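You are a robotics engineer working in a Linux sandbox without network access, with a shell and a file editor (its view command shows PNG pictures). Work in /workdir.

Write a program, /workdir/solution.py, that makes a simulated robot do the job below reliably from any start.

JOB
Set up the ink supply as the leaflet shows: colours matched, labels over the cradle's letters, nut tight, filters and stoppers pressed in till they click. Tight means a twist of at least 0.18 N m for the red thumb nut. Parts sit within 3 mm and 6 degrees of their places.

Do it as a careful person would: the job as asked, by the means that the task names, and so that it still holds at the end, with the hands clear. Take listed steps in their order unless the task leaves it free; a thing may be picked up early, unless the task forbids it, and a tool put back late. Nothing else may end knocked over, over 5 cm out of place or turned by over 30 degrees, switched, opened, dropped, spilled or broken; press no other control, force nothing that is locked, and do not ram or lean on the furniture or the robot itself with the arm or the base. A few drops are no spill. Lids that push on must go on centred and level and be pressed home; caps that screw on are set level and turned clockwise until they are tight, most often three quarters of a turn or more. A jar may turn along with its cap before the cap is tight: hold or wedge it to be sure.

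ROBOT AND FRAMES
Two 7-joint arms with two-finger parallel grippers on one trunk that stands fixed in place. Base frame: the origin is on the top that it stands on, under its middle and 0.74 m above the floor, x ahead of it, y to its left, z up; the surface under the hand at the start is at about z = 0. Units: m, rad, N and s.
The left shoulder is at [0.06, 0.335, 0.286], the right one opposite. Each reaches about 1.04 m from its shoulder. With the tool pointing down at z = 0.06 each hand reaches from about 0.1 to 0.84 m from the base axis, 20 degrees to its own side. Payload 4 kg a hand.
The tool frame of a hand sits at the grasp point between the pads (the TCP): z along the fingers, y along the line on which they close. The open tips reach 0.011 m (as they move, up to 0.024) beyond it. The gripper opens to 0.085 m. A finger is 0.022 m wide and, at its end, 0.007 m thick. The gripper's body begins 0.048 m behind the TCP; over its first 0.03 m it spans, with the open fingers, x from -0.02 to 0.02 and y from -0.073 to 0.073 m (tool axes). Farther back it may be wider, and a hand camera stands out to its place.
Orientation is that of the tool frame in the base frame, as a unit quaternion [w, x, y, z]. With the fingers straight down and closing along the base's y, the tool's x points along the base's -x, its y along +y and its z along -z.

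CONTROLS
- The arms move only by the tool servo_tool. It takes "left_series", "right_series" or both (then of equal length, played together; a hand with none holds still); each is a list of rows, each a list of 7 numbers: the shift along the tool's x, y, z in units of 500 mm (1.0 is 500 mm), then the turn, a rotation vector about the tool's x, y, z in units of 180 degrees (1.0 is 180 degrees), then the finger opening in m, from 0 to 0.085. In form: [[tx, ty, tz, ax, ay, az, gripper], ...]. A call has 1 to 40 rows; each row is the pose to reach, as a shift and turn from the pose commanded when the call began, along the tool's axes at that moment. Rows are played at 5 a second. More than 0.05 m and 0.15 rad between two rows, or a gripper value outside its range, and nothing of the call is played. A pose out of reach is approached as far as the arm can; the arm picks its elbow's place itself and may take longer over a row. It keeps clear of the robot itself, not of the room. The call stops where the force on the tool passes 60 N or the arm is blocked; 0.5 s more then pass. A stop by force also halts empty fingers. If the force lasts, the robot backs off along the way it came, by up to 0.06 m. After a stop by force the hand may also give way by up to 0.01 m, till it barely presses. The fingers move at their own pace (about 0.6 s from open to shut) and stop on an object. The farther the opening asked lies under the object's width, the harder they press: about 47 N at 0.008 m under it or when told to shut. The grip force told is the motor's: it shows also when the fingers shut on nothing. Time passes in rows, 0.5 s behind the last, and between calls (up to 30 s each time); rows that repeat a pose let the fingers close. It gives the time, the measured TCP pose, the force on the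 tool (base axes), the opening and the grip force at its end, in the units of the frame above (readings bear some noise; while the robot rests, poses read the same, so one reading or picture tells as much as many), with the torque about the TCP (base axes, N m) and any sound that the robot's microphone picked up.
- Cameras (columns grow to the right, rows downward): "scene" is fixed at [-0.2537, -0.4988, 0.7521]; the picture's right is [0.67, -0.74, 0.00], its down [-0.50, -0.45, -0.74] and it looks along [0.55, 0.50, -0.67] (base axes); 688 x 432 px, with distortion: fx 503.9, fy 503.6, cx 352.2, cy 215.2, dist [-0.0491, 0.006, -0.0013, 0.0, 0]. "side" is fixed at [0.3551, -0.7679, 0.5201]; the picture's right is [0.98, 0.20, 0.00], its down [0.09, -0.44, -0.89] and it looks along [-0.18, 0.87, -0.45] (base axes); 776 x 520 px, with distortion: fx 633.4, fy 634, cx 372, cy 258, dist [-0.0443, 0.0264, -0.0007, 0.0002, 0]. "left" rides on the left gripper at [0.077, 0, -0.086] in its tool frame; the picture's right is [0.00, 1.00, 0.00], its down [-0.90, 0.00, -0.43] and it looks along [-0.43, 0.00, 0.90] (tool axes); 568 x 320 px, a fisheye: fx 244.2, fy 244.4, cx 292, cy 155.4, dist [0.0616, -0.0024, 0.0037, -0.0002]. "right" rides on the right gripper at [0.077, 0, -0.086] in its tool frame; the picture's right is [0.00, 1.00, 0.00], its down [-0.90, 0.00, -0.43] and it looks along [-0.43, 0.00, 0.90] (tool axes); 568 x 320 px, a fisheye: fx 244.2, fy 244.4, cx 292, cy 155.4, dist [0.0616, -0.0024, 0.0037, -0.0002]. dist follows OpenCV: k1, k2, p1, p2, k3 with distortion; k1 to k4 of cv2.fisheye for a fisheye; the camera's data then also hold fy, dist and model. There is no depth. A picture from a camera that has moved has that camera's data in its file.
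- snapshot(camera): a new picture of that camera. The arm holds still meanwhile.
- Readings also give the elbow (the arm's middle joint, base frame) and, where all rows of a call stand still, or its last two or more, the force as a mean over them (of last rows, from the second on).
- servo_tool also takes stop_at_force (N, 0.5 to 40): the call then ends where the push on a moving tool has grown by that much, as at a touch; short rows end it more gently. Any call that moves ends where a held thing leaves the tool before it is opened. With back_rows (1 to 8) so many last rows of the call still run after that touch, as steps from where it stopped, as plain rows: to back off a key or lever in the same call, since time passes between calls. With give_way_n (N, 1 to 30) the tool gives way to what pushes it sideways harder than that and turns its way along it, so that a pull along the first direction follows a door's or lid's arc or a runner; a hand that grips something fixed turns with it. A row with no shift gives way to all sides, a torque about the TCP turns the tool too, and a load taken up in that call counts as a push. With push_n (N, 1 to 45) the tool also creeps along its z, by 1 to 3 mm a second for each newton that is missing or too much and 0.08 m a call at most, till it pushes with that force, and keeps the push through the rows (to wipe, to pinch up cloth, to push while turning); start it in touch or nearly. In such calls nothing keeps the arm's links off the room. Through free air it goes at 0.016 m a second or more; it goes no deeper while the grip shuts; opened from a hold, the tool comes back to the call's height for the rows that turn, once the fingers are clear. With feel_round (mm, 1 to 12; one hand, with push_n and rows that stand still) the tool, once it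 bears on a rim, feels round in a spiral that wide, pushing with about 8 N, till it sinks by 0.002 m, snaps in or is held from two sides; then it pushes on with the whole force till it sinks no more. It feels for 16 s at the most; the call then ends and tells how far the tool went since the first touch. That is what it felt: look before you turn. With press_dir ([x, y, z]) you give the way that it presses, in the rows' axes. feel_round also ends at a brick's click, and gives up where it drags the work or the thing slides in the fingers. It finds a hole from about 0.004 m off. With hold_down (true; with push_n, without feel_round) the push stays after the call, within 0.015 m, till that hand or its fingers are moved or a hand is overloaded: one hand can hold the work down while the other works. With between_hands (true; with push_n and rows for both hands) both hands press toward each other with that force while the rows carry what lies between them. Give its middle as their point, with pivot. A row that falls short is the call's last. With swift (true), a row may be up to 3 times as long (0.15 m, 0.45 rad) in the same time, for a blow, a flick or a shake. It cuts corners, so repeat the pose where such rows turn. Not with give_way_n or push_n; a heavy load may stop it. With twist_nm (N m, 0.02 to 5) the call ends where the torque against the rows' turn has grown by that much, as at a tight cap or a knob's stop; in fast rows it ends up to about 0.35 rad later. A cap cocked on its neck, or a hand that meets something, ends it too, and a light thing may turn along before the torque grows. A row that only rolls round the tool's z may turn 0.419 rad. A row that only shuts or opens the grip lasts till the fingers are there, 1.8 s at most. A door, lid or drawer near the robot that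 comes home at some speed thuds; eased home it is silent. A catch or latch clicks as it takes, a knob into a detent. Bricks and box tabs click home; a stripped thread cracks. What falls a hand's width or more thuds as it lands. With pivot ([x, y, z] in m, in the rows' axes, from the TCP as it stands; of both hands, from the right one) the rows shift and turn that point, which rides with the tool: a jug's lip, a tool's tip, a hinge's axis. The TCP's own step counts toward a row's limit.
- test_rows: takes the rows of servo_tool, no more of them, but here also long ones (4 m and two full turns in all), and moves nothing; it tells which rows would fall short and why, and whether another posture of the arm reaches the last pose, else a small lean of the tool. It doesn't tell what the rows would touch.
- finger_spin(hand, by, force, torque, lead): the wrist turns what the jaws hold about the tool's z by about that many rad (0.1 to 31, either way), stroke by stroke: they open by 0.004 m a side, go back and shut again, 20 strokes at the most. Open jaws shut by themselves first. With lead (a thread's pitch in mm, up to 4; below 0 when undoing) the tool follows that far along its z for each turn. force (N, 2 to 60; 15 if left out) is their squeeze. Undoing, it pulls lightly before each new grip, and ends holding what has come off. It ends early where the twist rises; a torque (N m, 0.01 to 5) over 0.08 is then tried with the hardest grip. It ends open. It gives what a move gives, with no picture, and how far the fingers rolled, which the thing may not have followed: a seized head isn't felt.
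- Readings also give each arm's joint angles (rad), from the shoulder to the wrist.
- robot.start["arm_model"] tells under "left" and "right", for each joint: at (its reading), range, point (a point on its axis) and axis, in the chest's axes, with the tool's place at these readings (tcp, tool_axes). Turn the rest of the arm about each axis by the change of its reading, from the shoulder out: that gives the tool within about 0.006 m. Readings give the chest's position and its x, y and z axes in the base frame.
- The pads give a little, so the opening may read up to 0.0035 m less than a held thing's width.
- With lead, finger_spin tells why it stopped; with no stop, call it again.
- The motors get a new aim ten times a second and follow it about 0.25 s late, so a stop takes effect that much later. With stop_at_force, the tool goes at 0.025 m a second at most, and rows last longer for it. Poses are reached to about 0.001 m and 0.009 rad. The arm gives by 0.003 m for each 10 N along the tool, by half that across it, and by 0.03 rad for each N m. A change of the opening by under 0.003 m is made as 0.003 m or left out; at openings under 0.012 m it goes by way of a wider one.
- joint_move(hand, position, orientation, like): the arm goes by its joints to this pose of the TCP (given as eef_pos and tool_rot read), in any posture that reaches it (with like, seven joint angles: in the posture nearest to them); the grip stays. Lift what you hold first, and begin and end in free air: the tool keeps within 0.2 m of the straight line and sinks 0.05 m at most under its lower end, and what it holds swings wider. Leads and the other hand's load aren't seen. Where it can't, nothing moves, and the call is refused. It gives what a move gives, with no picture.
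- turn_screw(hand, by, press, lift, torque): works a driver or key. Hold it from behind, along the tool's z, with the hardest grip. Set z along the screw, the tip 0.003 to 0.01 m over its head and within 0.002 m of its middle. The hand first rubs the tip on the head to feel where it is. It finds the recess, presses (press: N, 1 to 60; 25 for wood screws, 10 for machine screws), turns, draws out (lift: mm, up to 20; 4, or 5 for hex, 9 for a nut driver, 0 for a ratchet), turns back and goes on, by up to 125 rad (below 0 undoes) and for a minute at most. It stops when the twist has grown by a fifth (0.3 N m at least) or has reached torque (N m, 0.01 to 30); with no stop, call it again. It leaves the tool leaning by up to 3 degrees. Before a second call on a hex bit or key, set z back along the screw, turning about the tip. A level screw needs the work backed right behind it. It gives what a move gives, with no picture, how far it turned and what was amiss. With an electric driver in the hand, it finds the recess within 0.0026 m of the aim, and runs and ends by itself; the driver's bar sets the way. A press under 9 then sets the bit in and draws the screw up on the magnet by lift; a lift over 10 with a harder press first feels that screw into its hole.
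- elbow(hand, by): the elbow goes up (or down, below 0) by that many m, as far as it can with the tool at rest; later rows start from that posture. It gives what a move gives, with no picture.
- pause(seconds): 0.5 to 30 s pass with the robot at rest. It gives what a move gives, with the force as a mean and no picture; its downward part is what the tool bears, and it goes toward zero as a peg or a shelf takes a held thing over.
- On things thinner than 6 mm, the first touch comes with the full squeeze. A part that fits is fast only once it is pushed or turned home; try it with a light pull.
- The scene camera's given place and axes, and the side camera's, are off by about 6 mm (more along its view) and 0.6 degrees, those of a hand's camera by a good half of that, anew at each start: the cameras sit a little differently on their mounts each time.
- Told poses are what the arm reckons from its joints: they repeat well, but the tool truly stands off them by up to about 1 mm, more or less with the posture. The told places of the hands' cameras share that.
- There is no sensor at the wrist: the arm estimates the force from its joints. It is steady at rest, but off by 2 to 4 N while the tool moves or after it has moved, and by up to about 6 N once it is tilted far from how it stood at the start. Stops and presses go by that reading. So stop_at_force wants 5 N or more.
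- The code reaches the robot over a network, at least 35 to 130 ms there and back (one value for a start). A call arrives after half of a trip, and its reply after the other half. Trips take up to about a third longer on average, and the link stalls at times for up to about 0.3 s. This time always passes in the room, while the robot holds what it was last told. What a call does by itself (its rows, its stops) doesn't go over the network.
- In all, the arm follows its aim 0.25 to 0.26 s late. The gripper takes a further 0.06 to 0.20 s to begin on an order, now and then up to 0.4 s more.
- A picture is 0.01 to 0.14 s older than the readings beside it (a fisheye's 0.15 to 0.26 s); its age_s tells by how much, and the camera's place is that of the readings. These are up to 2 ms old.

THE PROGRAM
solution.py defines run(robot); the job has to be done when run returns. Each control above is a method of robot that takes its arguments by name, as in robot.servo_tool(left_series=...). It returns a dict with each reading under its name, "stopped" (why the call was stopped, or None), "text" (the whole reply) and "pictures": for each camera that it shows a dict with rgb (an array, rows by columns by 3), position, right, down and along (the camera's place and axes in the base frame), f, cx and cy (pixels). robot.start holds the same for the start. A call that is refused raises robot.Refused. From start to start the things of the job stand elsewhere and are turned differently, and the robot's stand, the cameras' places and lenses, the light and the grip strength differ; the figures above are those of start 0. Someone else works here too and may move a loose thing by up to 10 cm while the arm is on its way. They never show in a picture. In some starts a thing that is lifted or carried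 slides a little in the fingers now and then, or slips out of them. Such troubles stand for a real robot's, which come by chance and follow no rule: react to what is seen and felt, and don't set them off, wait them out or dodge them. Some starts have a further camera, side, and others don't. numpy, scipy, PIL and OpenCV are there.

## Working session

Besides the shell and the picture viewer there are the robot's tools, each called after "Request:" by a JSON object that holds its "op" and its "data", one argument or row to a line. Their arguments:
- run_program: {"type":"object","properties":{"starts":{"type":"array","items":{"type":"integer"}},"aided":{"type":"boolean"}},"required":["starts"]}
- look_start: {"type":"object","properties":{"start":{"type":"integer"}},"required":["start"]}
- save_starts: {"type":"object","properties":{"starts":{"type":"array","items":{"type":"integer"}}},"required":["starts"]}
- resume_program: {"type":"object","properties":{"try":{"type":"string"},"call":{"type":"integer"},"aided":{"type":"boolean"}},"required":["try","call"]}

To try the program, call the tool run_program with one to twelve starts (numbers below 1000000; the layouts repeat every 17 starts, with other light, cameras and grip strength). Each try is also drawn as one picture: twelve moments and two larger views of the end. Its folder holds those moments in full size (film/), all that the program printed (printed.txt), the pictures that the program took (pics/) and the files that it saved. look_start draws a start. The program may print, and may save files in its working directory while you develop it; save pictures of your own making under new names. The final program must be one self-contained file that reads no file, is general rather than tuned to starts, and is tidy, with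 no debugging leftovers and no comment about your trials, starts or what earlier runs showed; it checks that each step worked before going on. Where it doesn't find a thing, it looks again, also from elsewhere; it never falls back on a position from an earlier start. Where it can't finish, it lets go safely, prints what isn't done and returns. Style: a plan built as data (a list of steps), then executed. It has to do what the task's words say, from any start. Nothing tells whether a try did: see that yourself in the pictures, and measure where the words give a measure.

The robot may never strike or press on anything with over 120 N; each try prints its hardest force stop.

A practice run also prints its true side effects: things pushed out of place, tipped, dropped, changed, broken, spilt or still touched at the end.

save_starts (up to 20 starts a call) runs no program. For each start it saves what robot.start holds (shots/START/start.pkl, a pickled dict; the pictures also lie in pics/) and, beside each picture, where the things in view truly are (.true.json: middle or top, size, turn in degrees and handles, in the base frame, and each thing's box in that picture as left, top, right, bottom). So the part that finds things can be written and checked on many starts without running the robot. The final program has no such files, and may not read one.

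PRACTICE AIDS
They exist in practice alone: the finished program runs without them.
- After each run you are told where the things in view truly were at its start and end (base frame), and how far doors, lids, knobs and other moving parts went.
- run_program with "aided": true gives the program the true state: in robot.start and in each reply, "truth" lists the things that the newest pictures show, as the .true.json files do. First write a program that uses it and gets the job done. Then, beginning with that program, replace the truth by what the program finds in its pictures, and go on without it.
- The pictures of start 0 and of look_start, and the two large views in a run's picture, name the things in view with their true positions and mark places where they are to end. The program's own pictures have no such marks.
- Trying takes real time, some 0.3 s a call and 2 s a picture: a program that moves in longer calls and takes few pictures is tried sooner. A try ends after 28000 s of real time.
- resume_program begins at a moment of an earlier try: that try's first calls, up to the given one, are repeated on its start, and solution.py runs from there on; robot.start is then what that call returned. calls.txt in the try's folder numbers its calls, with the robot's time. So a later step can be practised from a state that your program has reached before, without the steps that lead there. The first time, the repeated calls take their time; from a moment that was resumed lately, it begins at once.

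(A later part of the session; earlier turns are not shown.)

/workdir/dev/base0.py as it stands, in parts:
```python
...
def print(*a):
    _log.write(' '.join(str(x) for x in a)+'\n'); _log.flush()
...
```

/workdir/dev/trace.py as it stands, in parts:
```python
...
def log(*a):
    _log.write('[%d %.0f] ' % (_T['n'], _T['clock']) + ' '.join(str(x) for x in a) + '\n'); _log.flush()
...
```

```bash
cd /workdir && cat src/f_pilot.py src/g_grips.py
```

```text
# ---------------------------------------------------------------- moving about

CRUISE = 0.165      # the hand and its load cross the table no lower than this
# Directions in which the camera of an upright hand sees past the fingers.
SIGHTS = unit([(0.1, -0.5, -1), (0.1, 0.5, -1), (0, 0, -1), (0.62, 0, -1), (0.45, -0.45, -1), (0.45, 0.45, -1)])


def hand_body(opening, load=None, hold=None):
    hand = finger_body(int(round(opening / MM))) + WRIST_BODY
    return hand if load is None else hand + shape_body(load.kind.shape).placed(hold)


def raised(pose, hand, extra=0.0):
    """The pose lifted straight up to where the hand may cross the table."""
    return pose.shifted(Z * (max(CRUISE - pose(hand.points)[:, 2].min(), 0) + extra))


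def eye_pose(target, distance, heading, pitch, aside=0.18):
    """The tool pose whose camera looks at the target, pitched from straight down toward the heading.

    The target shows `aside` rad from the picture's middle, away from the fingers."""
    sight = turn(Z * heading) @ turn(-pitch * Y)
    lean = np.arcsin(-CAMERA_MOUNT.R[0, 2]) - aside
    R = sight @ turn(lean * Y) @ DOWN
    return Pose(R, target + distance * sight[:, 2] - R @ CAMERA_MOUNT.p)


class Pilot:
    """Takes the hands from place to place, one at a time, clear of everything known."""

    def __init__(self, robot, bench):
        link = Link(robot)
        self.arms, self.bench = [Arm(link, hand) for hand in HANDS], bench
        self.active = None

    def other(self, arm):
        return self.arms[arm is self.arms[0]]

    def park_pose(self, arm):
        side = np.sign(arm.chain.shoulder[1])
        return Pose(turn(-Z * side * 2.6) @ DOWN, (0.2, side * 0.72, 0.3))

    @staticmethod
    def ease(arm, pose, hand, before):
        """How awkward it is to come down on this pose from the joint angles `before`, and the angles there."""
        q, strain = arm.chain.postures(pose)
        costs = strain + 0.15 * np.abs(q - before).max(1, initial=0)
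        for k in np.argsort(costs)[:3]:
            if arm.chain.follow(q[k], pose, raised(pose, hand)) is not None:
                return costs[k], q[k]
        return np.inf, before

    def engage(self, arm):
        """Put the other arm aside before this one works."""
        if self.active is not arm:
            self.park(self.other(arm))
            self.active = arm

    def park(self, arm):
        if arm.pose.gap(self.park_pose(arm))[0] > 0.02:
            self._travel(arm, self.park_pose(arm))

    def travel(self, arm, target, opening=None, onward=None):
        """Bring the tool to a pose in free air, in a posture from which it can go on to `onward`."""
        self.engage(arm)
        self._travel(arm, target, opening, onward)

    def _travel(self, arm, target, opening=None, onward=None):
        opening = arm.opening if opening is None else opening
        hand = hand_body(max(arm.width, opening), arm.load, arm.hold)
        other = self.other(arm)
        obstacles = self.bench.obstacles(arm.load) + body(other.chain.limbs(other.joints), 0.1)
        if not self._straight(arm, target, onward or target, hand, obstacles):
            start, route = self._route(arm, target, onward or target, hand, obstacles)
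            if start.gap(arm.pose)[0] > 0.004:
                self._expect(arm, arm.glide(start), start)
            for end, last in route:
                for pose, posture in arm.chain.stages(arm.joints, last) + [(end, last)]:
                    self._expect(arm, arm.sweep(pose, posture), pose)
        self._expect(arm, arm.glide(target, opening, rest=3), target)

    @staticmethod
    def _expect(arm, reply, pose):
        distance, turning = arm.pose.gap(pose)
        if reply["stopped"] or distance > 0.008 or turning > 0.06:
            raise Trouble(f"the {arm.hand} hand fell short of its aim ({reply['stopped'] or 'out of reach'})")

    @staticmethod
    def _straight(arm, target, onward, hand, obstacles):
        """Whether a short straight move will do."""
        start = arm.pose
        distance, turning = start.gap(target)
        if distance > 0.35 or turning > 1.1:
            return False
        q = arm.chain.follow(arm.joints, start, target)
        if q is None or arm.chain.follow(q, target, onward) is None:
            return False
        shares = np.linspace(0, 1, 3 + int(distance / 0.015 + turning / 0.1))
        gaps = [obstacles.gap(hand.placed(between(start, target, share))) for share in shares]
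        return min(gaps) >= min(0.015, gaps[0] - 0.001, gaps[-1] - 0.001)

    def _route(self, arm, target, onward, hand, obstacles):
        """Where to rise to, and the moves by the joints that lead from there to above the target."""
        def lifts(pose, q, origin):
            """The places over the pose that can be reached straight from the origin."""
            heights = [raised(pose, hand, extra) for extra in (0, 0.06, 0.14)]
            heights += [between(pose, heights[0], 0.6), pose]
            found = [(high, q if high.gap(origin)[0] < 0.004 else arm.chain.follow(q, origin, high)) for high in heights]
            return [(rank, high, top) for rank, (high, top) in enumerate(found) if top is not None]

        postures, strain = arm.chain.postures(onward)
        costs = strain + 0.15 * np.abs(postures - arm.joints).max(1, initial=0)
        ways = [(costs[k] + 0.2 * (rank + other_rank), start, first, end, last)
                for rank, start, first in lifts(arm.pose, arm.joints, arm.pose)
                for k in np.argsort(costs)[:9:2] for other_rank, end, last in lifts(target, postures[k], onward)]
        ways.sort(key=lambda way: way[0])
        for detour in (False, True):
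            for _, start, first, end, last in ways[:12 if detour else 40]:
                for stops in self._waypoints(arm, first, last) if detour else [[]]:
                    route = stops + [(end, last)]
                    legs = zip([first] + [q for _, q in route], [q for _, q in route])
                    if all(self._sweep_is_clear(arm.chain, a, b, hand, obstacles) for a, b in legs):
                        return start, route
        raise Trouble(f"no clear way for the {arm.hand} arm")

    @staticmethod
    def _waypoints(arm, first, last):
        """Single stops high over the table, those on the shortest detours first."""
        side, stops = np.sign(arm.chain.shoulder[1]), []
        for y, spin in itertools.product((-0.1, 0.15, 0.4), spins(6)):
            pose = Pose(spin.R @ DOWN, (0.33, side * y, 0.36))
            q, strain = arm.chain.postures(pose)
            stops += [(np.abs(q[k] - first).max() + np.abs(q[k] - last).max(), pose, q[k]) for k in np.argsort(strain)[:1]]
        return [[stop[1:]] for stop in sorted(stops, key=lambda stop: stop[0])[:6]]

    @staticmethod
    def _sweep_is_clear(chain, a, b, hand, obstacles):
        def room(joints, _, tool):
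            forearm = obstacles.solids.distance(np.linspace(joints[3], joints[5], 5)).min() - 0.06
            return min(obstacles.gap(hand.placed(tool)), forearm)

        placed = [chain.place(q) for q in np.linspace(a, b, 3 + int(np.abs(b - a).max() / 0.08))]
        needed = np.clip(min(room(*placed[0]), room(*placed[-1])) - 0.003, 0.004, 0.025)
        return all(room(*place) >= needed for place in placed)

    def watch(self, target, distances, count=2, arms=None, but=None, wish=lambda sights: 0):
        """Pictures of a point from directions well apart, taken with the hand upright where that is easiest.

        `wish` gives a further cost for the directions of sight."""
        hand, obstacles, screens = hand_body(OPEN), self.bench.obstacles(), self.bench.screens(but)
        options = []
        for arm, distance, spin in itertools.product(arms or self.arms, distances, spins(12)):
            R, sights = spin.R @ DOWN, spin(SIGHTS)
            poses = [Pose(R, target - distance * sight - R @ CAMERA_MOUNT.p) for sight in sights]
            costs = [self.ease(arm, pose, hand, arm.joints)[0] + 3 * screens.hide(pose(CAMERA_MOUNT.p), [target])[0]
                     for pose in poses]
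            for picks in map(list, itertools.combinations(range(len(poses)), count)):
                narrow = sum(max(1 - angle(a, b), 0) for a, b in itertools.combinations(sights[picks], 2))
                cost = max(costs[k] for k in picks) + 2.5 * narrow + wish(sights[picks]) + 15 * distance
                options.append((cost + 0.8 * (arm is not self.active), arm, [poses[k] for k in picks]))
        is_free = lru_cache(None)(lambda pose: obstacles.gap(hand.placed(pose)) > 0.02)
        for cost, arm, poses in sorted(options, key=lambda option: option[0]):
            if cost < np.inf and all(map(is_free, poses)):
                poses.sort(key=lambda pose: pose.gap(arm.pose)[0])
                return arm, [self.look_from(arm, pose, poses[-1]) for pose in poses]
        raise Trouble("no place from which to look")

    def look_from(self, arm, pose, onward=None):
        self.travel(arm, pose, OPEN, onward)
        return arm.look()


# ---------------------------------------------------------------- choosing how to move a part

@dataclass
class Grip:
    tool: Pose              # the tool in the part's frame
    width: float
    cost: float

    @property
    def opening(self):
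        """How far the fingers are apart on their way to the part."""
        return self.width + 0.012


@dataclass
class Transfer:
    cost: float
    arm: Arm
    start: Pose
    grip: Grip
    goal: Pose


def lies(pose):
    return abs(pose.R[2, 2]) < 0.8


def stances(kind, pose):
    """The frames that describe the part equally well; a lying round part has its x upward."""
    if not kind.round:
        return [pose]
    if lies(pose):
        return [pose @ upright((0, 0, 0), np.arctan2(pose.R[2, 1], pose.R[2, 0]))]
    return [pose @ spin for spin in spins(12)]


def grips_at(tips, pointing, closing, width, cost):
    """The two grips, camera to either side, that put the middle between the finger tips at `tips`."""
    return [Grip(Pose(np.c_[np.cross(y, pointing), y, pointing], tips - pointing * tip_reach(width)), width, cost)
            for y in (closing, -closing)]


def plug_grips(kind, pose):
    """Grips on a filter or stopper.  The hand leans from its axis, so that a lying one can be stood up."""
    def leaning(lean, along, corner, cost):
        """The tips' edge crosses the axis `along` it toward the spigot, `corner` from its own far end."""
        pointing, edge = -np.cos(lean) * Z - np.sin(lean) * X, np.cos(lean) * X - np.sin(lean) * Z
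        return grips_at(-along * Z + (11 * MM - corner) * edge, pointing, Y, 2 * kind.radius, cost)

    grips = []
    if lies(pose):
        for lean, spare in itertools.product(np.array([30, 40, 50, 62, 75, 89]) * DEG, (2 * MM, 3.5 * MM)):
            corner = (kind.radius - spare) / np.cos(lean)
            along = kind.half - spare + max(corner - 22 * MM, 0) * np.sin(lean)
            grips += leaning(lean, along, corner, 400 * spare + abs(lean - 40 * DEG))
    elif pose.R[2, 2] > 0:
        for lean in (0, 20 * DEG, 35 * DEG):
            grips += leaning(lean, kind.half - 2 * MM, 11 * MM, lean)
    else:
        for lean in (120 * DEG, 130 * DEG):
            grips += leaning(lean, -0.5 * MM, 2.5 * MM / np.cos(lean), 0)
    return grips


def tank_grips():
    grips = []
    leans = np.array([0, 15, -15, 30, -30, 45, -45, 60, -60]) * DEG
    for (closing, width), lean, depth in itertools.product(((Y, 0.048), (X, 0.030)), leans, (14, 5)):
        pointing = turn(closing * lean) @ -Z
        grips += grips_at((28 * Z + depth * pointing) * MM, pointing, closing, width, 2 * abs(lean) + (14 - depth) / 10)
    return grips


def grips_for(kind, pose):
    if kind is TANK:
        return tank_grips()
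    if kind is BAR:
        return grips_at(-3 * MM * Z, -Z, Y, 0.014, 0)
    if kind is NUT:
        return grips_at(-4 * MM * Z, -Z, Y, 0.0277, 0)[:1]
    return plug_grips(kind, pose)


def crowding(obstacles, own, tool, grip):
    """How tight it is for the hand to come down to a grip, or to leave it; infinite where it would touch."""
    room = obstacles.gap(hand_body(grip.width).placed(tool))
    for lift in (0, 0.015, 0.035, 0.06):
        if room < 1.2 * MM:
            return np.inf
        hand = hand_body(grip.opening).placed(tool.shifted(lift * Z))
        room = min(room, obstacles.gap(hand), own.gap(hand))
    return np.inf if room < 1.2 * MM else max(1 - room / 0.004, 0)


class Planner:
    """Chooses the arm, the grip and the goal for moving a part."""

    def __init__(self, pilot, bench):
        self.pilot, self.bench = pilot, bench

    def placing(self, arm, part, grip, goals, before, limit=np.inf):
        """The easiest of the (cost, pose) goals for a part held in this grip, with its whole cost."""
        hand, obstacles = hand_body(grip.width, part, grip.tool.inv()), self.bench.obstacles(part)
        costs = [cost + self.pilot.ease(arm, goal @ grip.tool, hand, before)[0] for cost, goal in goals]
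        best = (np.inf, None)
        for k in np.argsort(costs):
            if costs[k] >= min(best[0], limit):
                break
            goal = goals[k][1]
            cost = costs[k] + crowding(obstacles, shape_body(part.kind.shape).placed(goal), goal @ grip.tool, grip)
            if cost < best[0]:
                best = (cost, goal)
        return best

    def pickings(self, part, pose, grips):
        """(cost, arm, start, grip, joint angles) for each way of taking the part at this pose, easiest first."""
        obstacles, own = self.bench.obstacles(part), shape_body(part.kind.shape).placed(pose)
        ways = []
        for start, grip in itertools.product(stances(part.kind, pose), grips):
            tool = start @ grip.tool
            cost = grip.cost + (crowding(obstacles, own, tool, grip) if tool.R[2, 2] < -0.3 else np.inf)
            for arm in self.pilot.arms if cost < np.inf else []:
                strain, q = self.pilot.ease(arm, tool, hand_body(grip.width, part, grip.tool.inv()), arm.joints)
                ways.append((cost + strain + 0.8 * (arm is not self.pilot.active), arm, start, grip, q))
        return sorted((way for way in ways if way[0] < np.inf), key=lambda way: way[0])

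    def transfer(self, part, goals):
        """The best way of taking the part from where it is to one of the goals, or None."""
        best = Transfer(np.inf, None, None, None, None)
        for cost, arm, start, grip, q in self.pickings(part, part.pose, grips_for(part.kind, part.pose)):
            if cost >= best.cost:
                break
            more, goal = self.placing(arm, part, grip, goals, q, best.cost - cost)
            if cost + more < best.cost:
                best = Transfer(cost + more, arm, start, grip, goal)
        return best if best.arm else None
```

```bash
cd /workdir && for f in build.py trace.py expbase.py exp1.py exp2.py dbg.py fake.py lg.sh load.py t6.py t9.py; do echo "#### $f"; cat dev/$f; done; head -40 truth_all.txt
```

```text
#### build.py
import sys,glob
src=''.join(open(f).read() for f in sorted(glob.glob('/workdir/src/*.py')))
for t in sys.argv[1:]: src+='\n\n'+open(f'/workdir/dev/{t}.py').read()
open('/workdir/solution.py','w').write(src); compile(src,'solution.py','exec'); print(len(src.splitlines()),'lines')
#### trace.py
# ---- development tracing
import pickle, time, sys, traceback, builtins
np.set_printoptions(precision=2, suppress=True, linewidth=200)
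_log = open('log.txt', 'w'); _T = {'n': 0, 'pics': [], 'truth': {}, 'clock': 0, 't0': time.time()}
def log(*a):
    _log.write('[%d %.0f] ' % (_T['n'], _T['clock']) + ' '.join(str(x) for x in a) + '\n'); _log.flush()
def fmt(P): return '%s z%s' % (P.p * 1000, P.R[:, 2]) + ' yaw %.1f' % (P.yaw / DEG)
def dfmt(P): return '%s mm %s deg' % (P.p * 1000, rotvec(P.R) / DEG)
class Spy:
    def __init__(s, robot): s.r = robot; s.start = robot.start; s.Refused = robot.Refused; s.last = robot.start
    def __getattr__(s, name):
        def f(**k):
            try: r = getattr(s.r, name)(**k)
            except s.r.Refused as e:
                log('  REFUSED', name, e); raise
            _T['n'] += 1
            if name == 'snapshot':
                c = k['camera']; p = dict(r['pictures'][c]); p.update(cam=c, n=_T['n'], truth=r.get('truth'), opening=s.last.get(c + '_gripper_width'),
                    tool=(s.last.get(c + '_eef_pos'), s.last.get(c + '_tool_rot')))
                _T['pics'].append(p); log('  snap', c, '#%d' % (len(_T['pics']) - 1))
            elif name != 'test_rows':
                h = k.get('hand') or ('left' if 'left_series' in k else 'right'); s.last = r; _T['clock'] = r['clock']
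                o = {a: b for a, b in k.items() if a not in ('left_series', 'right_series', 'position', 'orientation', 'like', 'hand')}
                extra = {a: (b[:90].replace('the force on the tool changed by as much as was asked','FORCE') if a == 'stopped' else b) for a, b in r.items() if not a.startswith(('left', 'right', 'chest', 'clock', 'text', 'pictures', 'truth', 'stopped ')) and b is not None}
                tail = [l for l in r['text'].split('\n') if l.strip() and not l.startswith(('left', 'right', 'chest', 'clock', 'stopped', 'heard'))]
                log('  ', name[:5], h[0], o or '', 'p', np.array(r[h + '_eef_pos']) * 1000, 'F', np.array(r[h + '_ft_force']).round(0), 'w %.1f' % (r[h + '_gripper_width'] * 1000),
                    ('q %s' % np.array(r[h + '_joint angles'])) if name == 'joint_move' or _T.get('q') else '', extra or '', tail or '')
            return r
        return f
def save_log():
    pickle.dump(_T['pics'], open('log.pkl', 'wb')); log('real time %.0f' % (time.time() - _T['t0']))
#### expbase.py
def measure(pil,arm,shape,guess,views,screens=None,shift=(4,4,1),tilt=(.3,.3,3)):
    f=refine(shape,guess,views,freedom(shift,tilt),screens,reaches=(7,5,3.5,2.5,2,2))
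    log('measure',fmt(f.pose),'sup %.2f n %d'%(f.support,f.count),'moved',dfmt(guess.inv()@f.pose)); return f.pose
def lookat(pil,arm,p,dist,ways):
    return [pil.look_from(arm,eye_pose(p,dist,heading*DEG,pitch*DEG)) for heading,pitch in ways]
def pick(pil,arm,part,grip,squeeze=0.008,hover=0.055):
    T=part.pose@grip.tool
    pil.travel(arm,T.shifted(Z*hover),grip.opening,T)
    v=arm.look(); part.pose=measure(pil,arm,part.kind.shape,part.pose,[v],pil.bench.screens(part),(3,3,.5),(.3,.3,2))
    T=part.pose@grip.tool
    arm.glide(T.shifted(Z*0.02)); arm.glide(T,stop_at_force=8); log('pick err',dfmt(T.inv()@arm.pose))
    arm.grip(grip.width-squeeze,3)
    arm.load=part; arm.hold=arm.pose.inv()@part.pose; arm.hold.p[1]=0; part.pose=None
    log('hold',dfmt(arm.hold)); arm.shift(Z*0.05)
def align(pil,arm,part,target_shape,target,seat,gap,screens,n=2):
    for k in range(n):
        v=arm.look()
        g=v.tool@arm.hold
        f=refine(part.kind.shape,g,[v],freedom((1,.7,1),(.5,3,.5),v.tool.R))
        held=f.pose; log('held sup %.2f n %d'%(f.support,f.count),'moved (tool axes)',(held.p-g.p)@v.tool.R*1000,rotvec(held.R@g.R.T)@v.tool.R/DEG)
        arm.hold=v.tool.inv()@held
        target=measure(pil,arm,target_shape,target,[v],screens+part.kind.shape.solids.placed(held),(2,2,1),(.3,.3,1))
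        want=(target@seat).shifted(Z*(part.kind.depth+gap))
        if part.kind.round: want=Pose(swing(held.R[:,2],want.R[:,2])@held.R,want.p)
        T=want@held.inv()@arm.pose
        e=(want.p-held.p); log('align err',e*1000,rotvec(want.R@held.R.T)/DEG)
        if np.linalg.norm(e[:2])<0.0005 and want.gap(held)[1]<0.5*DEG: break
        arm.glide(T,rest=2)
    return target,held
def dump(pil,name):
    b=pil.bench; d=lambda P:None if P is None else (P.R,P.p)
    pickle.dump(dict(n=_T['n'],board=d(b.board),cradle=d(b.cradle),parts=[(p.name,[TANK,BAR,NUT,FILTER,STOPPER].index(p.kind),p.colour,d(p.pose),p.fitted) for p in b.parts],
        arms=[(a.lens.error,a.lens.gains,a.opening,b.parts.index(a.load) if a.load else None,d(a.hold),a.chain.__dict__ and None) for a in pil.arms],active=pil.arms.index(pil.active),start=_T['start']),open(name+'.pkl','wb')); log('dumped',name)
def restore(robot,path):
    s=pickle.load(open(path,'rb')); u=lambda x:None if x is None else Pose(*x); _T['start']=s['start']
    robot.start={**s['start'],**robot.start}; robot.last=robot.start
    b=Bench(); pil=Pilot(robot,b); b.board,b.cradle=u(s['board']),u(s['cradle'])
    b.parts=[Part(n,[TANK,BAR,NUT,FILTER,STOPPER][k],c,u(P),f) for n,k,c,P,f in s['parts']]
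    for a,(e,g,o,l,h,_) in zip(pil.arms,s['arms']): a.lens.error,a.lens.gains,a.opening,a.load,a.hold=e,g,o,None if l is None else b.parts[l],u(h)
    pil.active=pil.arms[s['active']]; _T['n']=s['n']
    return pil,b
def run(robot):
    _T['start']={k:v for k,v in robot.start.items() if k!='pictures'}
    try: _run(Spy(robot))
    except Exception: log(traceback.format_exc())
    save_log()
#### exp1.py
def _run(robot):
    bench=Bench(); pil=Pilot(robot,bench); pl=Planner(pil,bench)
    bench.board=upright((0.265,0.05,0)); bench.cradle=upright((0.235,0.091,0.009),-18*DEG)
    tanks={c:Part(c,TANK,c,upright((x,y,0.051),yaw*DEG)) for c,x,y,yaw in (('cyan',.282,.317,-172),('magenta',.205,.31,-90),('yellow',.36,.235,-37),('black',.238,.254,-91))}
    bar=Part('bar',BAR,'white',upright((.375,-.16,.023),-90*DEG)); nut=Part('nut',NUT,'red',upright((.398,-.012,.017)))
    bench.parts=list(tanks.values())+[bar,nut]
    for arm in pil.arms:
        c=bench.cradle.p+Z*0.04
        V=lookat(pil,arm,c,0.33,[(0,5)])+lookat(pil,arm,c,0.2,[(0,15),(90,25),(180,15)] if arm.hand=='left' else [(0,15),(-70,25),(100,25),(180,15)][:1]+[(90,25),(180,15)])
        P=calibrate(arm.lens,V,[(CRADLE,bench.cradle,bench.screens(cradle=False)),(BOARD,bench.board,bench.screens())])
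        bench.cradle,bench.board=P; log('cal',arm.lens.error*1000,fmt(P[0]),fmt(P[1]))
    for part in [tanks[c] for c in('yellow','black','cyan','magenta')]+[bar]:
        log('=====',part.name)
        _,V=pil.watch(part.pose.p,(0.2,0.24),but=part)
        part.pose=measure(pil,arm,part.kind.shape,part.pose,V,bench.screens(part))
        seats=[upright((SLOT_X[part.colour]*MM,0,(SLOT_FLOOR+42)*MM))] if part.kind is TANK else [upright((0,0,0.101),a) for a in (0,np.pi)]
        t=pl.transfer(part,[(0,bench.cradle@s) for s in seats]); arm=t.arm; seat=bench.cradle.inv()@t.goal; part.pose=t.start
        pick(pil,arm,part,t.grip,0.008)
        T=bench.cradle@seat@arm.hold.inv()
        pil.travel(arm,T.shifted(Z*(part.kind.depth+0.008)),None,T)
        cr,held=align(pil,arm,part,CRADLE,bench.cradle,seat,0.006,bench.screens(cradle=False)); bench.move_cradle(cr)
        if part is bar: dump(pil,'bar')
        arm.shift(-Z*(part.kind.depth+0.010),stride=0.003,stop_at_force=7)
        log('bottom at',(arm.pose@arm.hold)((0,0,part.kind.foot))*1000-cr.p*1000)
        if part is bar: arm.look(); break
        part.pose=arm.pose@arm.hold; part.fitted=True; arm.load=None
        arm.grip(t.grip.opening); arm.shift(Z*0.06,rest=1)
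        v=arm.look(); part.pose=measure(pil,arm,TANK.shape,part.pose,[v],bench.screens(part),(1,1,1),(1,1,1))
        log('in cradle',dfmt(bench.cradle.inv()@part.pose))
    dump(pil,'end')
#### exp2.py
def truth(name):
    T=_T['pics'][-1]['truth']; T=T if isinstance(T,list) else T['things']
    return [t for t in T if t['name']==name]
def _run(robot):
    pil,bench=restore(robot,'/workdir/runs/010_start17/end.pkl'); pl=Planner(pil,bench); P={p.name:p for p in bench.parts}
    P['cyan'].pose=upright((.282,.32,.051),-173*DEG); P['cyan'].fitted=False
    P['black'].pose=bench.cradle@upright((.0723,0,.054))
    arm=pil.active; bar=arm.load
    bar.pose=bench.cradle@upright((0,0,.101)); bar.fitted=True; arm.load=None; arm.opening=0.04; _T['n']=200
    arm.lens.error=np.array([1,-3.2,-2.9,1,2.2,-.4])*1e-3; bench.move_cradle(upright((.2337,.0916,.009),-18*DEG))
    part=P['nut']; part.pose=upright((.35,-.053,.017))
    for k in range(3):
      try:
        _,V=pil.watch(part.pose.p,(0.15,0.2),but=part); part.pose=upright(truth('red thumb nut')[0]['centre'])
        part.pose=measure(pil,arm,part.kind.shape,part.pose,V,bench.screens(part))
        t=pl.transfer(part,[(0,bench.cradle@upright((0,0,.114))@s) for s in spins(12)]); arm=t.arm; seat=bench.cradle.inv()@t.goal; part.pose=t.start
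        pick(pil,arm,part,t.grip,0.008,0.04)
        T=bench.cradle@seat@arm.hold.inv()
        pil.travel(arm,T.shifted(Z*(part.kind.depth+0.008)),None,T); break
      except Trouble as e:
        log(e); arm.load=None; part.pose=upright((*arm.pose.p[:2],.017))
    cr,held=align(pil,arm,part,CRADLE,bench.cradle,seat,0.005,bench.screens(cradle=False),3); bench.move_cradle(cr)
    dump(pil,'nut')
    arm.shift(-Z*0.02,stride=0.002,stop_at_force=5)
    foot=lambda:log('bottom at',(arm.pose@arm.hold)((0,0,part.kind.foot))*1000-cr.p*1000,'T',arm.read('ft_torque'))
    foot(); arm.look()
    for by in (3,12,31,31,31):
        r=pil.arms[0].link.call('finger_spin',hand=arm.hand,by=by,torque=0.25,lead=1.0); foot(); log(arm.joints); arm.look()
        if r['stopped']: break
    arm.opening=arm.width; arm.shift(Z*0.03,rest=1); arm.look()
    dump(pil,'end')
#### dbg.py
_route0=Pilot._route
def _route1(self,arm,target,onward,hand,obstacles):
    try: return _route0(self,arm,target,onward,hand,obstacles)
    except Trouble:
        log('ROUTE from',fmt(arm.pose),arm.joints,'to',fmt(target),'gaps',obstacles.gap(hand.placed(arm.pose)),obstacles.gap(hand.placed(target)),self.bench.obstacles(arm.load).gap(hand.placed(target)))
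        q,s=arm.chain.postures(onward); log(len(q),q[np.argsort(s)[:3]],np.sort(s)[:3])
        for k in np.argsort(s)[:2]:
            J=arm.chain.place(q[k])[0]; log('forearm',obstacles.solids.distance(np.linspace(J[3],J[5],5)),arm.chain.follow(q[k],onward,raised(target,hand)))
        raise
Pilot._route=_route1
#### fake.py
# kinematic stand-in for the robot (blank pictures); usage: python3 dev/fake.py START
import sys,os,pickle,numpy as np
class Fake:
    class Refused(Exception): pass
    def __init__(s,st,G):
        s.G=G; s.start=pickle.load(open(f'/workdir/shots/{st}/start.pkl','rb')); s.t=0
        s.ch={h:G['Chain'](s.start,h) for h in('left','right')}; s.q={h:np.array(s.start[h+'_joint angles']) for h in s.ch}; s.w={h:.085 for h in s.ch}
        s.cmd={h:s.ch[h].place(s.q[h])[2] for h in s.ch}; s.pic=s.start['pictures']; s.start={**s.start,**s.read()}
    def ik(s,h,P,q):
        c=s.ch[h]
        for i in range(30):
            pts,ax,T=c.place(q); e=np.r_[P.p-T.p,.3*s.G['rotvec'](P.R@T.R.T)]
            if np.linalg.norm(e)<1e-5: break
            J=np.c_[np.cross(ax,T.p-pts),.3*ax].T; d=J.T@np.linalg.solve(J@J.T+1e-5*np.eye(6),e)
            q=np.clip(q+d*min(1,.3/np.abs(d).max()),c.limits[0]+.03,c.limits[1]-.03)
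        return q
    def read(s,stopped=None):
        from scipy.spatial.transform import Rotation
        r=dict(stopped=stopped,text='',clock=s.t)
        for h,c in s.ch.items():
            T=c.place(s.q[h])[2]
            r.update({h+'_eef_pos':T.p.tolist(),h+'_tool_rot':np.roll(Rotation.from_matrix(T.R).as_quat(),1).tolist(),h+'_joint angles':s.q[h].tolist(),h+'_gripper_width':s.w[h],h+'_ft_force':[0,0,0],h+'_ft_torque':[0,0,0],h+'_mean force':[0,0,0]})
        return r
    def servo_tool(s,left_series=None,right_series=None,**k):
        h='left' if left_series else 'right'; rows=np.array(left_series or right_series); assert 1<=len(rows)<=40
        d=np.diff(np.r_[np.zeros((1,6)),rows[:,:6]],axis=0)
        if np.linalg.norm(d[:,:3],axis=1).max()*.5>.05 or np.linalg.norm(d[:,3:],axis=1).max()*np.pi>.15 or rows[:,6].max()>.085: raise s.Refused('rows too long')
        for r in rows:
            P=s.cmd[h]@s.G['Pose'](s.G['turn'](r[3:6]*np.pi),r[:3]*.5); s.q[h]=s.ik(h,P,s.q[h]); s.w[h]=r[6]
        s.cmd[h]=s.ch[h].place(s.q[h])[2]; s.t+=.2*len(rows)+.5
        return s.read()
    def joint_move(s,hand,position,orientation,like):
        from scipy.spatial.transform import Rotation
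        P=s.G['Pose'](Rotation.from_quat(np.roll(orientation,-1)).as_matrix(),position); q=s.ik(hand,P,np.array(like))
        s.t+=1+np.abs(q-s.q[hand]).max()/.38; s.q[hand]=q; s.cmd[hand]=P; return s.read()
    def snapshot(s,camera):
        C=s.ch[camera].place(s.q[camera])[2]@s.G['CAMERA_MOUNT']
        return dict(pictures={camera:{**s.pic[camera],'rgb':np.full((320,568,3),90,np.uint8),'position':C.p,'right':C.R[:,0],'down':C.R[:,1],'along':C.R[:,2]}})
    def pause(s,**k): return s.read()
    def finger_spin(s,**k): return s.read()
if __name__=='__main__':
    os.makedirs('/workdir/runs/fake',exist_ok=True); os.chdir('/workdir/runs/fake')
    G={'__name__':'__main__'}; exec(compile(open('/workdir/solution.py').read(),'/workdir/solution.py','exec'),G)
    G['run'](Fake(int(sys.argv[1]),G))
#### lg.sh
#!/bin/bash
# lg.sh RUN [tail]
grep -v -E "^\[[0-9 ]+\]  +(snap|joint|servo [lr]  p .* w [0-9.]+ *$)" /workdir/runs/$1*/log.txt | cut -c1-${3:-200} | tail -${2:-60}
#### load.py
import sys,pickle,glob,time; sys.path.insert(0,'/workdir')
for _f in sorted(glob.glob('/workdir/src/*.py')): exec(compile(open(_f).read(),_f,'exec'))
from dev.mont import mont
np.set_printoptions(precision=3,suppress=True,linewidth=170)
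def draw(view,items,scale=2,r=None,screens=None,at=None):
    im=cv2.resize(view.rgb,None,fx=scale,fy=scale,interpolation=cv2.INTER_CUBIC)
    for shape,pose in items:
        pts,n,o,s=find_edges(view,shape,pose,screens,2)
        for q,oo,ss in zip(view.project(pts),o,s):
            cv2.circle(im,tuple(np.round((q+.5)*scale-.5).astype(int)),1 if scale>2 else 0,(0,255,0) if ss>0.1 and abs(oo)<0.8 else (255,0,0),-1)
    if r:
        c=(view.project(items[0][1].p if at is None else at)+.5)*scale
        im=cv2.getRectSubPix(im,(int(2*r*scale),int(2*r*scale)),(float(np.clip(c[0],0,im.shape[1]-1)),float(np.clip(c[1],0,im.shape[0]-1))))
    return im[::-1,::-1].copy()
#### t6.py
exec(open('/workdir/dev/load.py').read())
def world(st):
    """bench from the saved truth; the axis heading of lying parts is random"""
    b=Bench(); rng=np.random.default_rng(st); txt=open('truth_all.txt').read().split('-- ')[1:][st].split('\n')[1:]
    for l in txt:
        if not l.strip(): continue
        w=l.split(); name=' '.join(w[:-5]); x,y,z,yaw,tilt=map(float,w[-5:])
        if name=='clamp bar': b.board=upright((x-.11,y+.21,0)); b.parts.append(Part(name,BAR,'white',upright((x,y,z),yaw*DEG)))
        elif name=='ink tank cradle': b.cradle=upright((x,y,.009),yaw*DEG)
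        elif 'nut' in name: b.parts.append(Part(name,NUT,'red',upright((x,y,z))))
        elif 'ink tank' in name:
            R=turn(Z*yaw*DEG) if tilt<5 else turn(-X*tilt*DEG)@turn(Z*(0 if st in(1,8,12) else np.pi/2))
            P=Pose(R,(x,y,z))@Pose(None,(0,0,-.006)); b.parts.append(Part(name,TANK,w[0],P))
        elif 'filter' in name or 'stopper' in name:
            k=FILTER if 'filter' in name else STOPPER
            R=turn(Z*rng.uniform(0,7))@turn(Y*(tilt if tilt!=91 else 90)*DEG); P=Pose(R,(x,y,z))@Pose(None,(0,0,.0005 if k is FILTER else .0035))
            if tilt==91: P.p[2]=(0.009 if z>.012 else 0)+k.radius
            b.parts.append(Part(name,k,'white' if k is FILTER else w[0],P))
    return b
if __name__=='__main__':
  for st in map(int,sys.argv[1:]):
    class R: start=pickle.load(open(f'shots/{st}/start.pkl','rb'))
    b=world(st); pil=Pilot(R,b); pl=Planner(pil,b); tanks={p.colour:p for p in b.parts if p.kind is TANK}; nf=0
    for p in sorted(b.parts,key=lambda p:[TANK,BAR,NUT,FILTER,STOPPER].index(p.kind)):
        if p.kind is TANK: G=[b.cradle@upright((SLOT_X[p.colour]*MM,0,.052))]
        elif p.kind is BAR: G=[b.cradle@upright((0,0,.099))@s for s in spins(2)]
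        elif p.kind is NUT: G=[b.cradle@upright((0,0,.112))@s for s in spins(12)]
        elif p.kind is FILTER: G=[list(tanks.values())[nf].pose@upright((0,.0157,.059))@s for s in spins(24)]; nf+=1
        else: G=[tanks[p.colour].pose@upright((0,-.0157,.060))@s for s in spins(24)]
        t=time.time(); T=pl.transfer(p,[(0,g) for g in G])
        if T: print(st,p.name,T.arm.hand,'cost %.2f'%T.cost,'lean %.0f'%(angle(T.grip.tool.R[:,2],-Z)/DEG),'camup %.1f'%(T.start@T.grip.tool).R[2,0],'toward',(b.cradle.R.T@(T.goal@T.grip.tool).R[:,2]).round(1),'%.1fs'%(time.time()-t))
        else: print(st,p.name,'NONE','%.1fs'%(time.time()-t))
        p.pose=G[0]; p.fitted=True
#### t9.py
exec(open('/workdir/dev/load.py').read())
L=pickle.load(open(sys.argv[1]+'/log.pkl','rb')); ns=list(map(int,sys.argv[3:]))
mont([p['rgb'][::-1,::-1].copy() for n in ns for p in L if p['n']==n],sys.argv[2],2,1.25)
-- 0 ['scene', 'left', 'right', 'side']
   air filter         0.217 -0.069 0.018 98.0 72 
   air filter         0.251 -0.019 0.017 84.0 91 
   air filter         0.317 -0.031 0.017 -98.0 91 
   air filter         0.331 -0.195 0.017 97.0 91 
   black ink tank     0.238 0.254 0.057 -91.0 0 
   black stopper      0.104 -0.198 0.007 -28.0 91 
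   clamp bar          0.375 -0.16 0.023 -90.0 0 
   cyan ink tank      0.282 0.317 0.057 -172.0 0 
   cyan stopper       0.1 -0.165 0.007 130.0 91 
   ink supply leaflet 0.534 0.079 0.133 -90.0 0 
   ink tank cradle    0.235 0.091 0.068 -18.0 0 
   magenta ink tank   0.205 0.31 0.057 -90.0 0 
   magenta stopper    0.095 -0.232 0.007 -116.0 91 
   red thumb nut      0.398 -0.012 0.017 -30.0 0 
   yellow ink tank    0.36 0.235 0.057 -37.0 0 
   yellow stopper     0.175 -0.1 0.022 90.0 0 
-- 1 ['scene', 'left', 'right', 'side']
   air filter         0.394 -0.618 0.017 -127.0 91 
   air filter         0.4 -0.51 0.017 68.0 91 
   air filter         0.489 -0.249 0.017 122.0 91 
   air filter         0.493 -0.44 0.017 152.0 91 
   black ink tank     0.305 -0.175 0.057 -90.0 0 
   black stopper      0.229 -0.602 0.016 -129.0 91 
   brown kit board    0.365 -0.35 0.01 -90.0 0 
   clamp bar          0.475 -0.56 0.023 -90.0 0 
   cyan ink tank      0.476 -0.006 0.046 -170.0 54 
   cyan stopper       0.174 -0.628 0.007 160.0 91 
   ink tank cradle    0.313 -0.326 0.068 77.0 0 
   magenta ink tank   0.324 -0.097 0.057 -54.0 0 
   magenta stopper    0.239 -0.559 0.016 111.0 91 
   red thumb nut      0.425 -0.567 0.017 -108.0 0 
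   yellow ink tank    0.448 -0.138 0.057 5.0 0 
   yellow stopper     0.212 -0.679 0.007 -77.0 91 
-- 2 ['scene', 'left', 'right', 'side']
   air filter         0.294 -0.302 0.017 84.0 91 
   air filter         0.372 -0.462 0.017 0.0 91 
   air filter         0.398 -0.525 0.017 48.0 91 
   air filter         0.459 -0.273 0.017 -13.0 91 
   black ink tank     0.341 -0.049 0.057 40.0 0 
```

View /workdir/start0/pics/000_side.png

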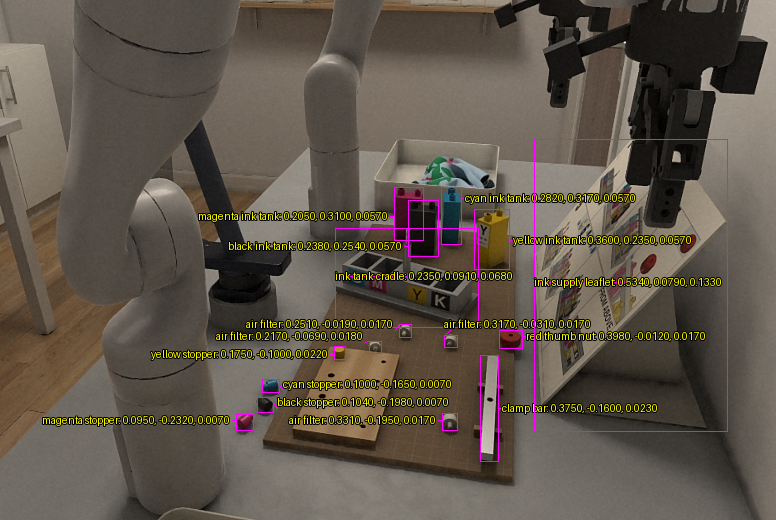

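```bash
cd /workdir && ls runs runs/010_start17 shots/0 shots/0/pics pics && cat truth_all.txt | awk '{ if ($1=="--") printf "\n%s: ", $2; else if ($0 ~ /stopper|filter|nut/) printf "%s(%s,%s,%s,t%s) ", substr($1,1,2) substr($2,1,1), $(NF-4),$(NF-3),$(NF-2),$NF; else if ($0 ~ /cradle/) printf "CR(%s,%s,%s) ", $(NF-4),$(NF-3),$(NF-1) }'
```

```text
pics:

runs:
002_start0
003_start1
003_start12
003_start14
003_start2
003_start8
004_start0
005_start0
006_start0
007_start0
008_start0
009_start0
010_start17
011_start17
012_start17
013_start17
fake

runs/010_start17:
bar.pkl
calls.txt
end.pkl
film
film.png
log.pkl
log.txt
pics
printed.txt
solution.py

shots/0:
pics
start.pkl

shots/0/pics:
000_left.json
000_left.png
000_left.true.json
000_right.json
000_right.png
000_right.true.json
000_scene.json
000_scene.png
000_scene.true.json
000_side.json
000_side.png
000_side.true.json

0: aif(0.217,-0.069,0.018,t72) aif(0.251,-0.019,0.017,t91) aif(0.317,-0.031,0.017,t91) aif(0.331,-0.195,0.017,t91) bls(0.104,-0.198,0.007,t91) cys(0.1,-0.165,0.007,t91) CR(0.235,0.091,-18.0) mas(0.095,-0.232,0.007,t91) ret(0.398,-0.012,0.017,t0) yes(0.175,-0.1,0.022,t0) 
1: aif(0.394,-0.618,0.017,t91) aif(0.4,-0.51,0.017,t91) aif(0.489,-0.249,0.017,t91) aif(0.493,-0.44,0.017,t91) bls(0.229,-0.602,0.016,t91) cys(0.174,-0.628,0.007,t91) CR(0.313,-0.326,77.0) mas(0.239,-0.559,0.016,t91) ret(0.425,-0.567,0.017,t0) yes(0.212,-0.679,0.007,t91) 
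2: aif(0.294,-0.302,0.017,t91) aif(0.372,-0.462,0.017,t91) aif(0.398,-0.525,0.017,t91) aif(0.459,-0.273,0.017,t91) bls(0.234,-0.425,0.016,t91) cys(0.275,-0.601,0.007,t91) CR(0.365,-0.25,-90.0) mas(0.211,-0.495,0.007,t91) ret(0.448,-0.189,0.017,t0) yes(0.238,-0.581,0.007,t91) 
3: aif(0.319,-0.128,0.017,t91) aif(0.378,-0.367,0.017,t91) aif(0.384,-0.432,0.017,t91) aif(0.437,-0.3,0.017,t91) bls(0.224,-0.505,0.007,t91) cys(0.201,-0.336,0.007,t91) CR(0.449,-0.117,80.0) mas(0.285,-0.486,0.007,t91) ret(0.355,-0.174,0.017,t0) yes(0.242,-0.428,0.016,t91) 
4: aif(0.235,-0.184,0.024,t0) aif(0.235,-0.1,0.024,t0) aif(0.323,-0.183,0.017,t91) aif(0.342,-0.118,0.017,t91) bls(0.14,-0.152,0.016,t91) cys(0.076,-0.14,0.007,t91) CR(0.216,0.063,141.0) mas(0.085,-0.184,0.007,t91) ret(0.378,-0.023,0.017,t0) yes(0.101,-0.237,0.007,t91) 
5: aif(0.213,0.006,0.017,t91) aif(0.287,-0.197,0.017,t91) aif(0.39,0.17,0.017,t91) aif(0.397,-0.006,0.017,t91) bls(0.139,-0.284,0.007,t91) cys(0.091,-0.139,0.007,t91) CR(0.245,0.099,-1.0) mas(0.101,-0.183,0.007,t91) ret(0.386,0.056,0.017,t0) yes(0.175,-0.1,0.022,t0) 
6: aif(0.367,-0.295,0.017,t91) aif(0.396,-0.392,0.017,t91) aif(0.478,-0.246,0.017,t91) aif(0.495,-0.172,0.017,t91) bls(0.23,-0.458,0.016,t91) cys(0.229,-0.415,0.016,t91) CR(0.343,-0.149,89.0) mas(0.234,-0.372,0.016,t91) ret(0.456,-0.127,0.017,t0) yes(0.21,-0.487,0.007,t91) 
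7: aif(0.368,-0.624,0.017,t91) aif(0.406,-0.542,0.017,t91) aif(0.439,-0.298,0.017,t91) aif(0.491,-0.344,0.017,t91) bls(0.201,-0.617,0.007,t91) cys(0.229,-0.677,0.007,t91) CR(0.308,-0.337,43.0) mas(0.196,-0.674,0.007,t91) ret(0.387,-0.496,0.017,t0) yes(0.212,-0.541,0.007,t91) 
8: aif(0.364,-0.382,0.018,t71) aif(0.448,-0.096,0.017,t91) aif(0.451,-0.195,0.017,t91) aif(0.478,-0.026,0.017,t91) bls(0.244,-0.52,0.007,t91) cys(0.259,-0.48,0.007,t91) CR(0.365,-0.15,-90.0) mas(0.243,-0.352,0.016,t91) ret(0.499,-0.119,0.017,t0) yes(0.248,-0.571,0.007,t91) 
9: aif(0.335,-0.342,0.024,t0) aif(0.361,-0.294,0.018,t116) aif(0.368,-0.404,0.017,t91) aif(0.431,-0.378,0.017,t91) bls(0.184,-0.399,0.007,t91) cys(0.241,-0.338,0.016,t91) CR(0.387,-0.167,16.0) mas(0.207,-0.421,0.007,t91) ret(0.426,-0.295,0.017,t0) yes(0.279,-0.485,0.007,t91) 
10: aif(0.366,-0.313,0.017,t91) aif(0.39,-0.415,0.017,t91) aif(0.436,-0.398,0.017,t91) aif(0.44,-0.29,0.017,t91) bls(0.29,-0.495,0.007,t91) cys(0.237,-0.339,0.016,t91) CR(0.365,-0.15,-90.0) mas(0.263,-0.481,0.007,t91) ret(0.472,-0.154,0.017,t0) yes(0.196,-0.435,0.007,t91) 
11: aif(0.37,-0.278,0.017,t91) aif(0.372,-0.201,0.017,t91) aif(0.411,-0.194,0.017,t91) aif(0.425,-0.307,0.017,t91) bls(0.279,-0.415,0.007,t91) cys(0.256,-0.356,0.016,t91) CR(0.3,-0.039,118.0) mas(0.216,-0.396,0.007,t91) ret(0.481,-0.115,0.017,t0) yes(0.207,-0.353,0.007,t91) 
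12: aif(0.235,-0.1,0.024,t0) aif(0.341,-0.115,0.017,t91) aif(0.343,0.022,0.017,t91) aif(0.343,0.142,0.017,t91) bls(0.135,-0.252,0.016,t91) cys(0.084,-0.183,0.007,t91) CR(0.209,0.037,42.0) mas(0.13,-0.167,0.016,t91) ret(0.279,-0.155,0.017,t0) yes(0.132,-0.118,0.016,t91) 
13: aif(0.322,-0.347,0.017,t91) aif(0.338,-0.056,0.017,t91) aif(0.357,-0.249,0.017,t91) aif(0.405,-0.063,0.017,t91) bls(0.228,-0.434,0.007,t91) cys(0.146,-0.306,0.007,t91) CR(0.241,-0.151,-12.0) mas(0.193,-0.332,0.016,t91) ret(0.403,-0.17,0.017,t0) yes(0.191,-0.374,0.016,t91) 
14: aif(0.335,-0.426,0.024,t0) aif(0.382,-0.407,0.017,t91) aif(0.419,-0.315,0.017,t91) aif(0.442,-0.278,0.017,t91) bls(0.188,-0.356,0.007,t91) cys(0.198,-0.453,0.007,t91) CR(0.365,-0.126,176.0) mas(0.247,-0.451,0.016,t91) ret(0.482,-0.234,0.017,t0) yes(0.246,-0.406,0.016,t91) 
15: aif(0.307,-0.125,0.017,t91) aif(0.362,-0.38,0.017,t91) aif(0.38,-0.294,0.017,t91) aif(0.445,-0.423,0.017,t91) bls(0.176,-0.346,0.007,t91) cys(0.246,-0.35,0.016,t91) CR(0.431,-0.141,-120.0) mas(0.301,-0.458,0.016,t91) ret(0.41,-0.36,0.017,t0) yes(0.243,-0.449,0.016,t91) 
16: aif(0.408,-0.633,0.017,t91) aif(0.443,-0.537,0.017,t91) aif(0.471,-0.415,0.017,t91) aif(0.487,-0.353,0.017,t91) bls(0.25,-0.732,0.007,t91) cys(0.217,-0.53,0.01,t180) CR(0.295,-0.384,9.0) mas(0.199,-0.62,0.007,t91) ret(0.395,-0.556,0.017,t0) yes(0.213,-0.555,0.007,t91) 
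```

```bash
cd /workdir && sed -n 50,92p dev/base0.py; cat dev/mont.py; python3 - <<'E'
import pickle,numpy as np
L=pickle.load(open('/workdir/runs/003_start2/log.pkl','rb'))
print(type(L), len(L))
E
python3 - <<'E'
import pickle,numpy as np
L=pickle.load(open('/workdir/runs/010_start17/log.pkl','rb'))
T=L[0]['truth']; T=T if isinstance(T,list) else T['things']
for t in T[:30]:
    if t['name'] in('air filter','cyan stopper','ink tank cradle','red thumb nut','ink supply leaflet'): print(t)
E
```

```text
        s.log.append(p); return p
    def save(s,n='log.pkl'): pickle.dump(s.log,open(n,'wb'))
_log=open('log.txt','w')
def print(*a):
    _log.write(' '.join(str(x) for x in a)+'\n'); _log.flush()
def rodr(ax,ang):
    K=np.array([[0,-ax[2],ax[1]],[ax[2],0,-ax[0]],[-ax[1],ax[0],0]])
    return np.eye(3)+np.sin(ang)[:,None,None]*K+(1-np.cos(ang))[:,None,None]*(K@K)
class Kin:
    def __init__(s,start,h):
        m=start['arm_model'][h]; C=np.array(start['chest axes']).T; c=np.array(start['chest position'])
        s.at=np.array(m['at']); s.lo,s.hi=np.array(m['range']).T
        s.pt=np.array(m['point'])@C.T+c; s.ax=np.array(m['axis'])@C.T; s.ax/=np.linalg.norm(s.ax,axis=1)[:,None]
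        s.tcp=C@np.array(m['tcp'])+c; s.R=Rot.from_matrix(C@np.array(m['tool_axes']).T).as_matrix()
    def fk(s,q):
        q=np.atleast_2d(q); n=len(q); R=np.tile(np.eye(3),(n,1,1)); t=np.zeros((n,3)); P=np.zeros((n,7,3)); A=P.copy()
        for j in range(7):
            P[:,j]=R@s.pt[j]+t; A[:,j]=R@s.ax[j]
            R=R@rodr(s.ax[j],q[:,j]-s.at[j]); t=P[:,j]-R@s.pt[j]
        return R@s.tcp+t,R@s.R,P,A
    def ik(s,p,R,q,it=60):
        q=np.array(q,float)
        for i in range(it):
            pc,Rc,P,A=s.fk(q)
            e=np.c_[p-pc,0.3*Rot.from_matrix(R@Rc.transpose(0,2,1)).as_rotvec()]
            J=np.concatenate([np.cross(A,pc[:,None]-P),0.3*A],2).transpose(0,2,1)
            dq=(J.transpose(0,2,1)@np.linalg.solve(J@J.transpose(0,2,1)+1e-4*np.eye(6),e[...,None]))[...,0]
            dq*=np.minimum(1,0.4/np.abs(dq).max(1).clip(1e-9))[:,None]
            q=np.clip(q+dq,s.lo+0.15,s.hi-0.15)
        return q,np.linalg.norm(e,axis=1),P
def jgo(b,h,p,R):
    k=Kin(b.r.start,h); rng=np.random.default_rng(0)
    q0=np.array(b.last[h+'_joint angles'])
    seeds=rng.uniform([-1.5,0,-1,.6,-2,-1.5,-3],[1.5,1.2,1,2.3,2,1.8,3],(200,7))
    q,e,P=k.ik(np.asarray(p),R,seeds)
    cost=1e3*(e>1e-3)-5*P[:,3,2]+0.15*np.abs(q-q0).sum(1)+2*(q[:,1]<-.3)
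    q=q[cost.argmin()]
    t=b.last['clock']; t0=time.time()
    try: b.last=b.r.joint_move(hand=h,position=list(map(float,p)),orientation=R2q(R),like=list(map(float,q)))
    except b.r.Refused as ex: print('REFUSED',ex,p,q); return False
    pm,Rm=b.pose(h); b.cmd[h]=(np.asarray(p,float),R)
    print('jgo',h,p,'q',q,'dq',np.array(b.last[h+'_joint angles'])-q,'err',(pm-p)*1000,'%.3f'%Rot.from_matrix(Rm.T@R).magnitude(),'fk err',(k.fk(b.last[h+'_joint angles'])[0][0]-pm)*1000,'dt %.1f'%(b.last['clock']-t),'real %.1f'%(time.time()-t0),b.last['stopped'])
    return True
import sys
from PIL import Image
def mont(files,out,cols=2,scale=1.0,rot=0,crop=None):
    ims=[Image.open(f).convert('RGB') if isinstance(f,str) else Image.fromarray(f) for f in files]
    if crop: ims=[i.crop(crop) for i in ims]
    if rot: ims=[i.rotate(rot,expand=True) for i in ims]
    ims=[i.resize((int(i.width*scale),int(i.height*scale)),Image.LANCZOS) for i in ims]
    w=max(i.width for i in ims);h=max(i.height for i in ims)
    W=Image.new('RGB',(w*cols,h*((len(ims)+cols-1)//cols)))
    for j,i in enumerate(ims): W.paste(i,(j%cols*w,j//cols*h))
    W.save(out)
<class 'list'> 9
{'name': 'ink tank cradle', 'centre': [0.235, 0.091, 0.068], 'size': [0.21, 0.09, 0.117], 'yaw': -18.0, 'tilt': 0, 'foot_top_z': [0.009, 0.126]}
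{'name': 'cyan stopper', 'centre': [0.1, -0.165, 0.007], 'size': [0.014, 0.014, 0.019], 'yaw': 130.0, 'tilt': 91, 'foot_top_z': [-0.003, 0.017]}
{'name': 'air filter', 'centre': [0.317, -0.031, 0.017], 'size': [0.016, 0.016, 0.023], 'yaw': -98.0, 'tilt': 91, 'foot_top_z': [0.009, 0.025]}
{'name': 'air filter', 'centre': [0.217, -0.069, 0.018], 'size': [0.016, 0.016, 0.023], 'yaw': 98.0, 'tilt': 72, 'foot_top_z': [0.007, 0.03]}
{'name': 'air filter', 'centre': [0.331, -0.195, 0.017], 'size': [0.016, 0.016, 0.023], 'yaw': 97.0, 'tilt': 91, 'foot_top_z': [0.009, 0.025]}
{'name': 'air filter', 'centre': [0.251, -0.019, 0.017], 'size': [0.016, 0.016, 0.023], 'yaw': 84.0, 'tilt': 91, 'foot_top_z': [0.009, 0.025]}
{'name': 'red thumb nut', 'centre': [0.398, -0.012, 0.017], 'size': [0.028, 0.028, 0.016], 'yaw': -30.0, 'tilt': 0, 'foot_top_z': [0.009, 0.025]}
```

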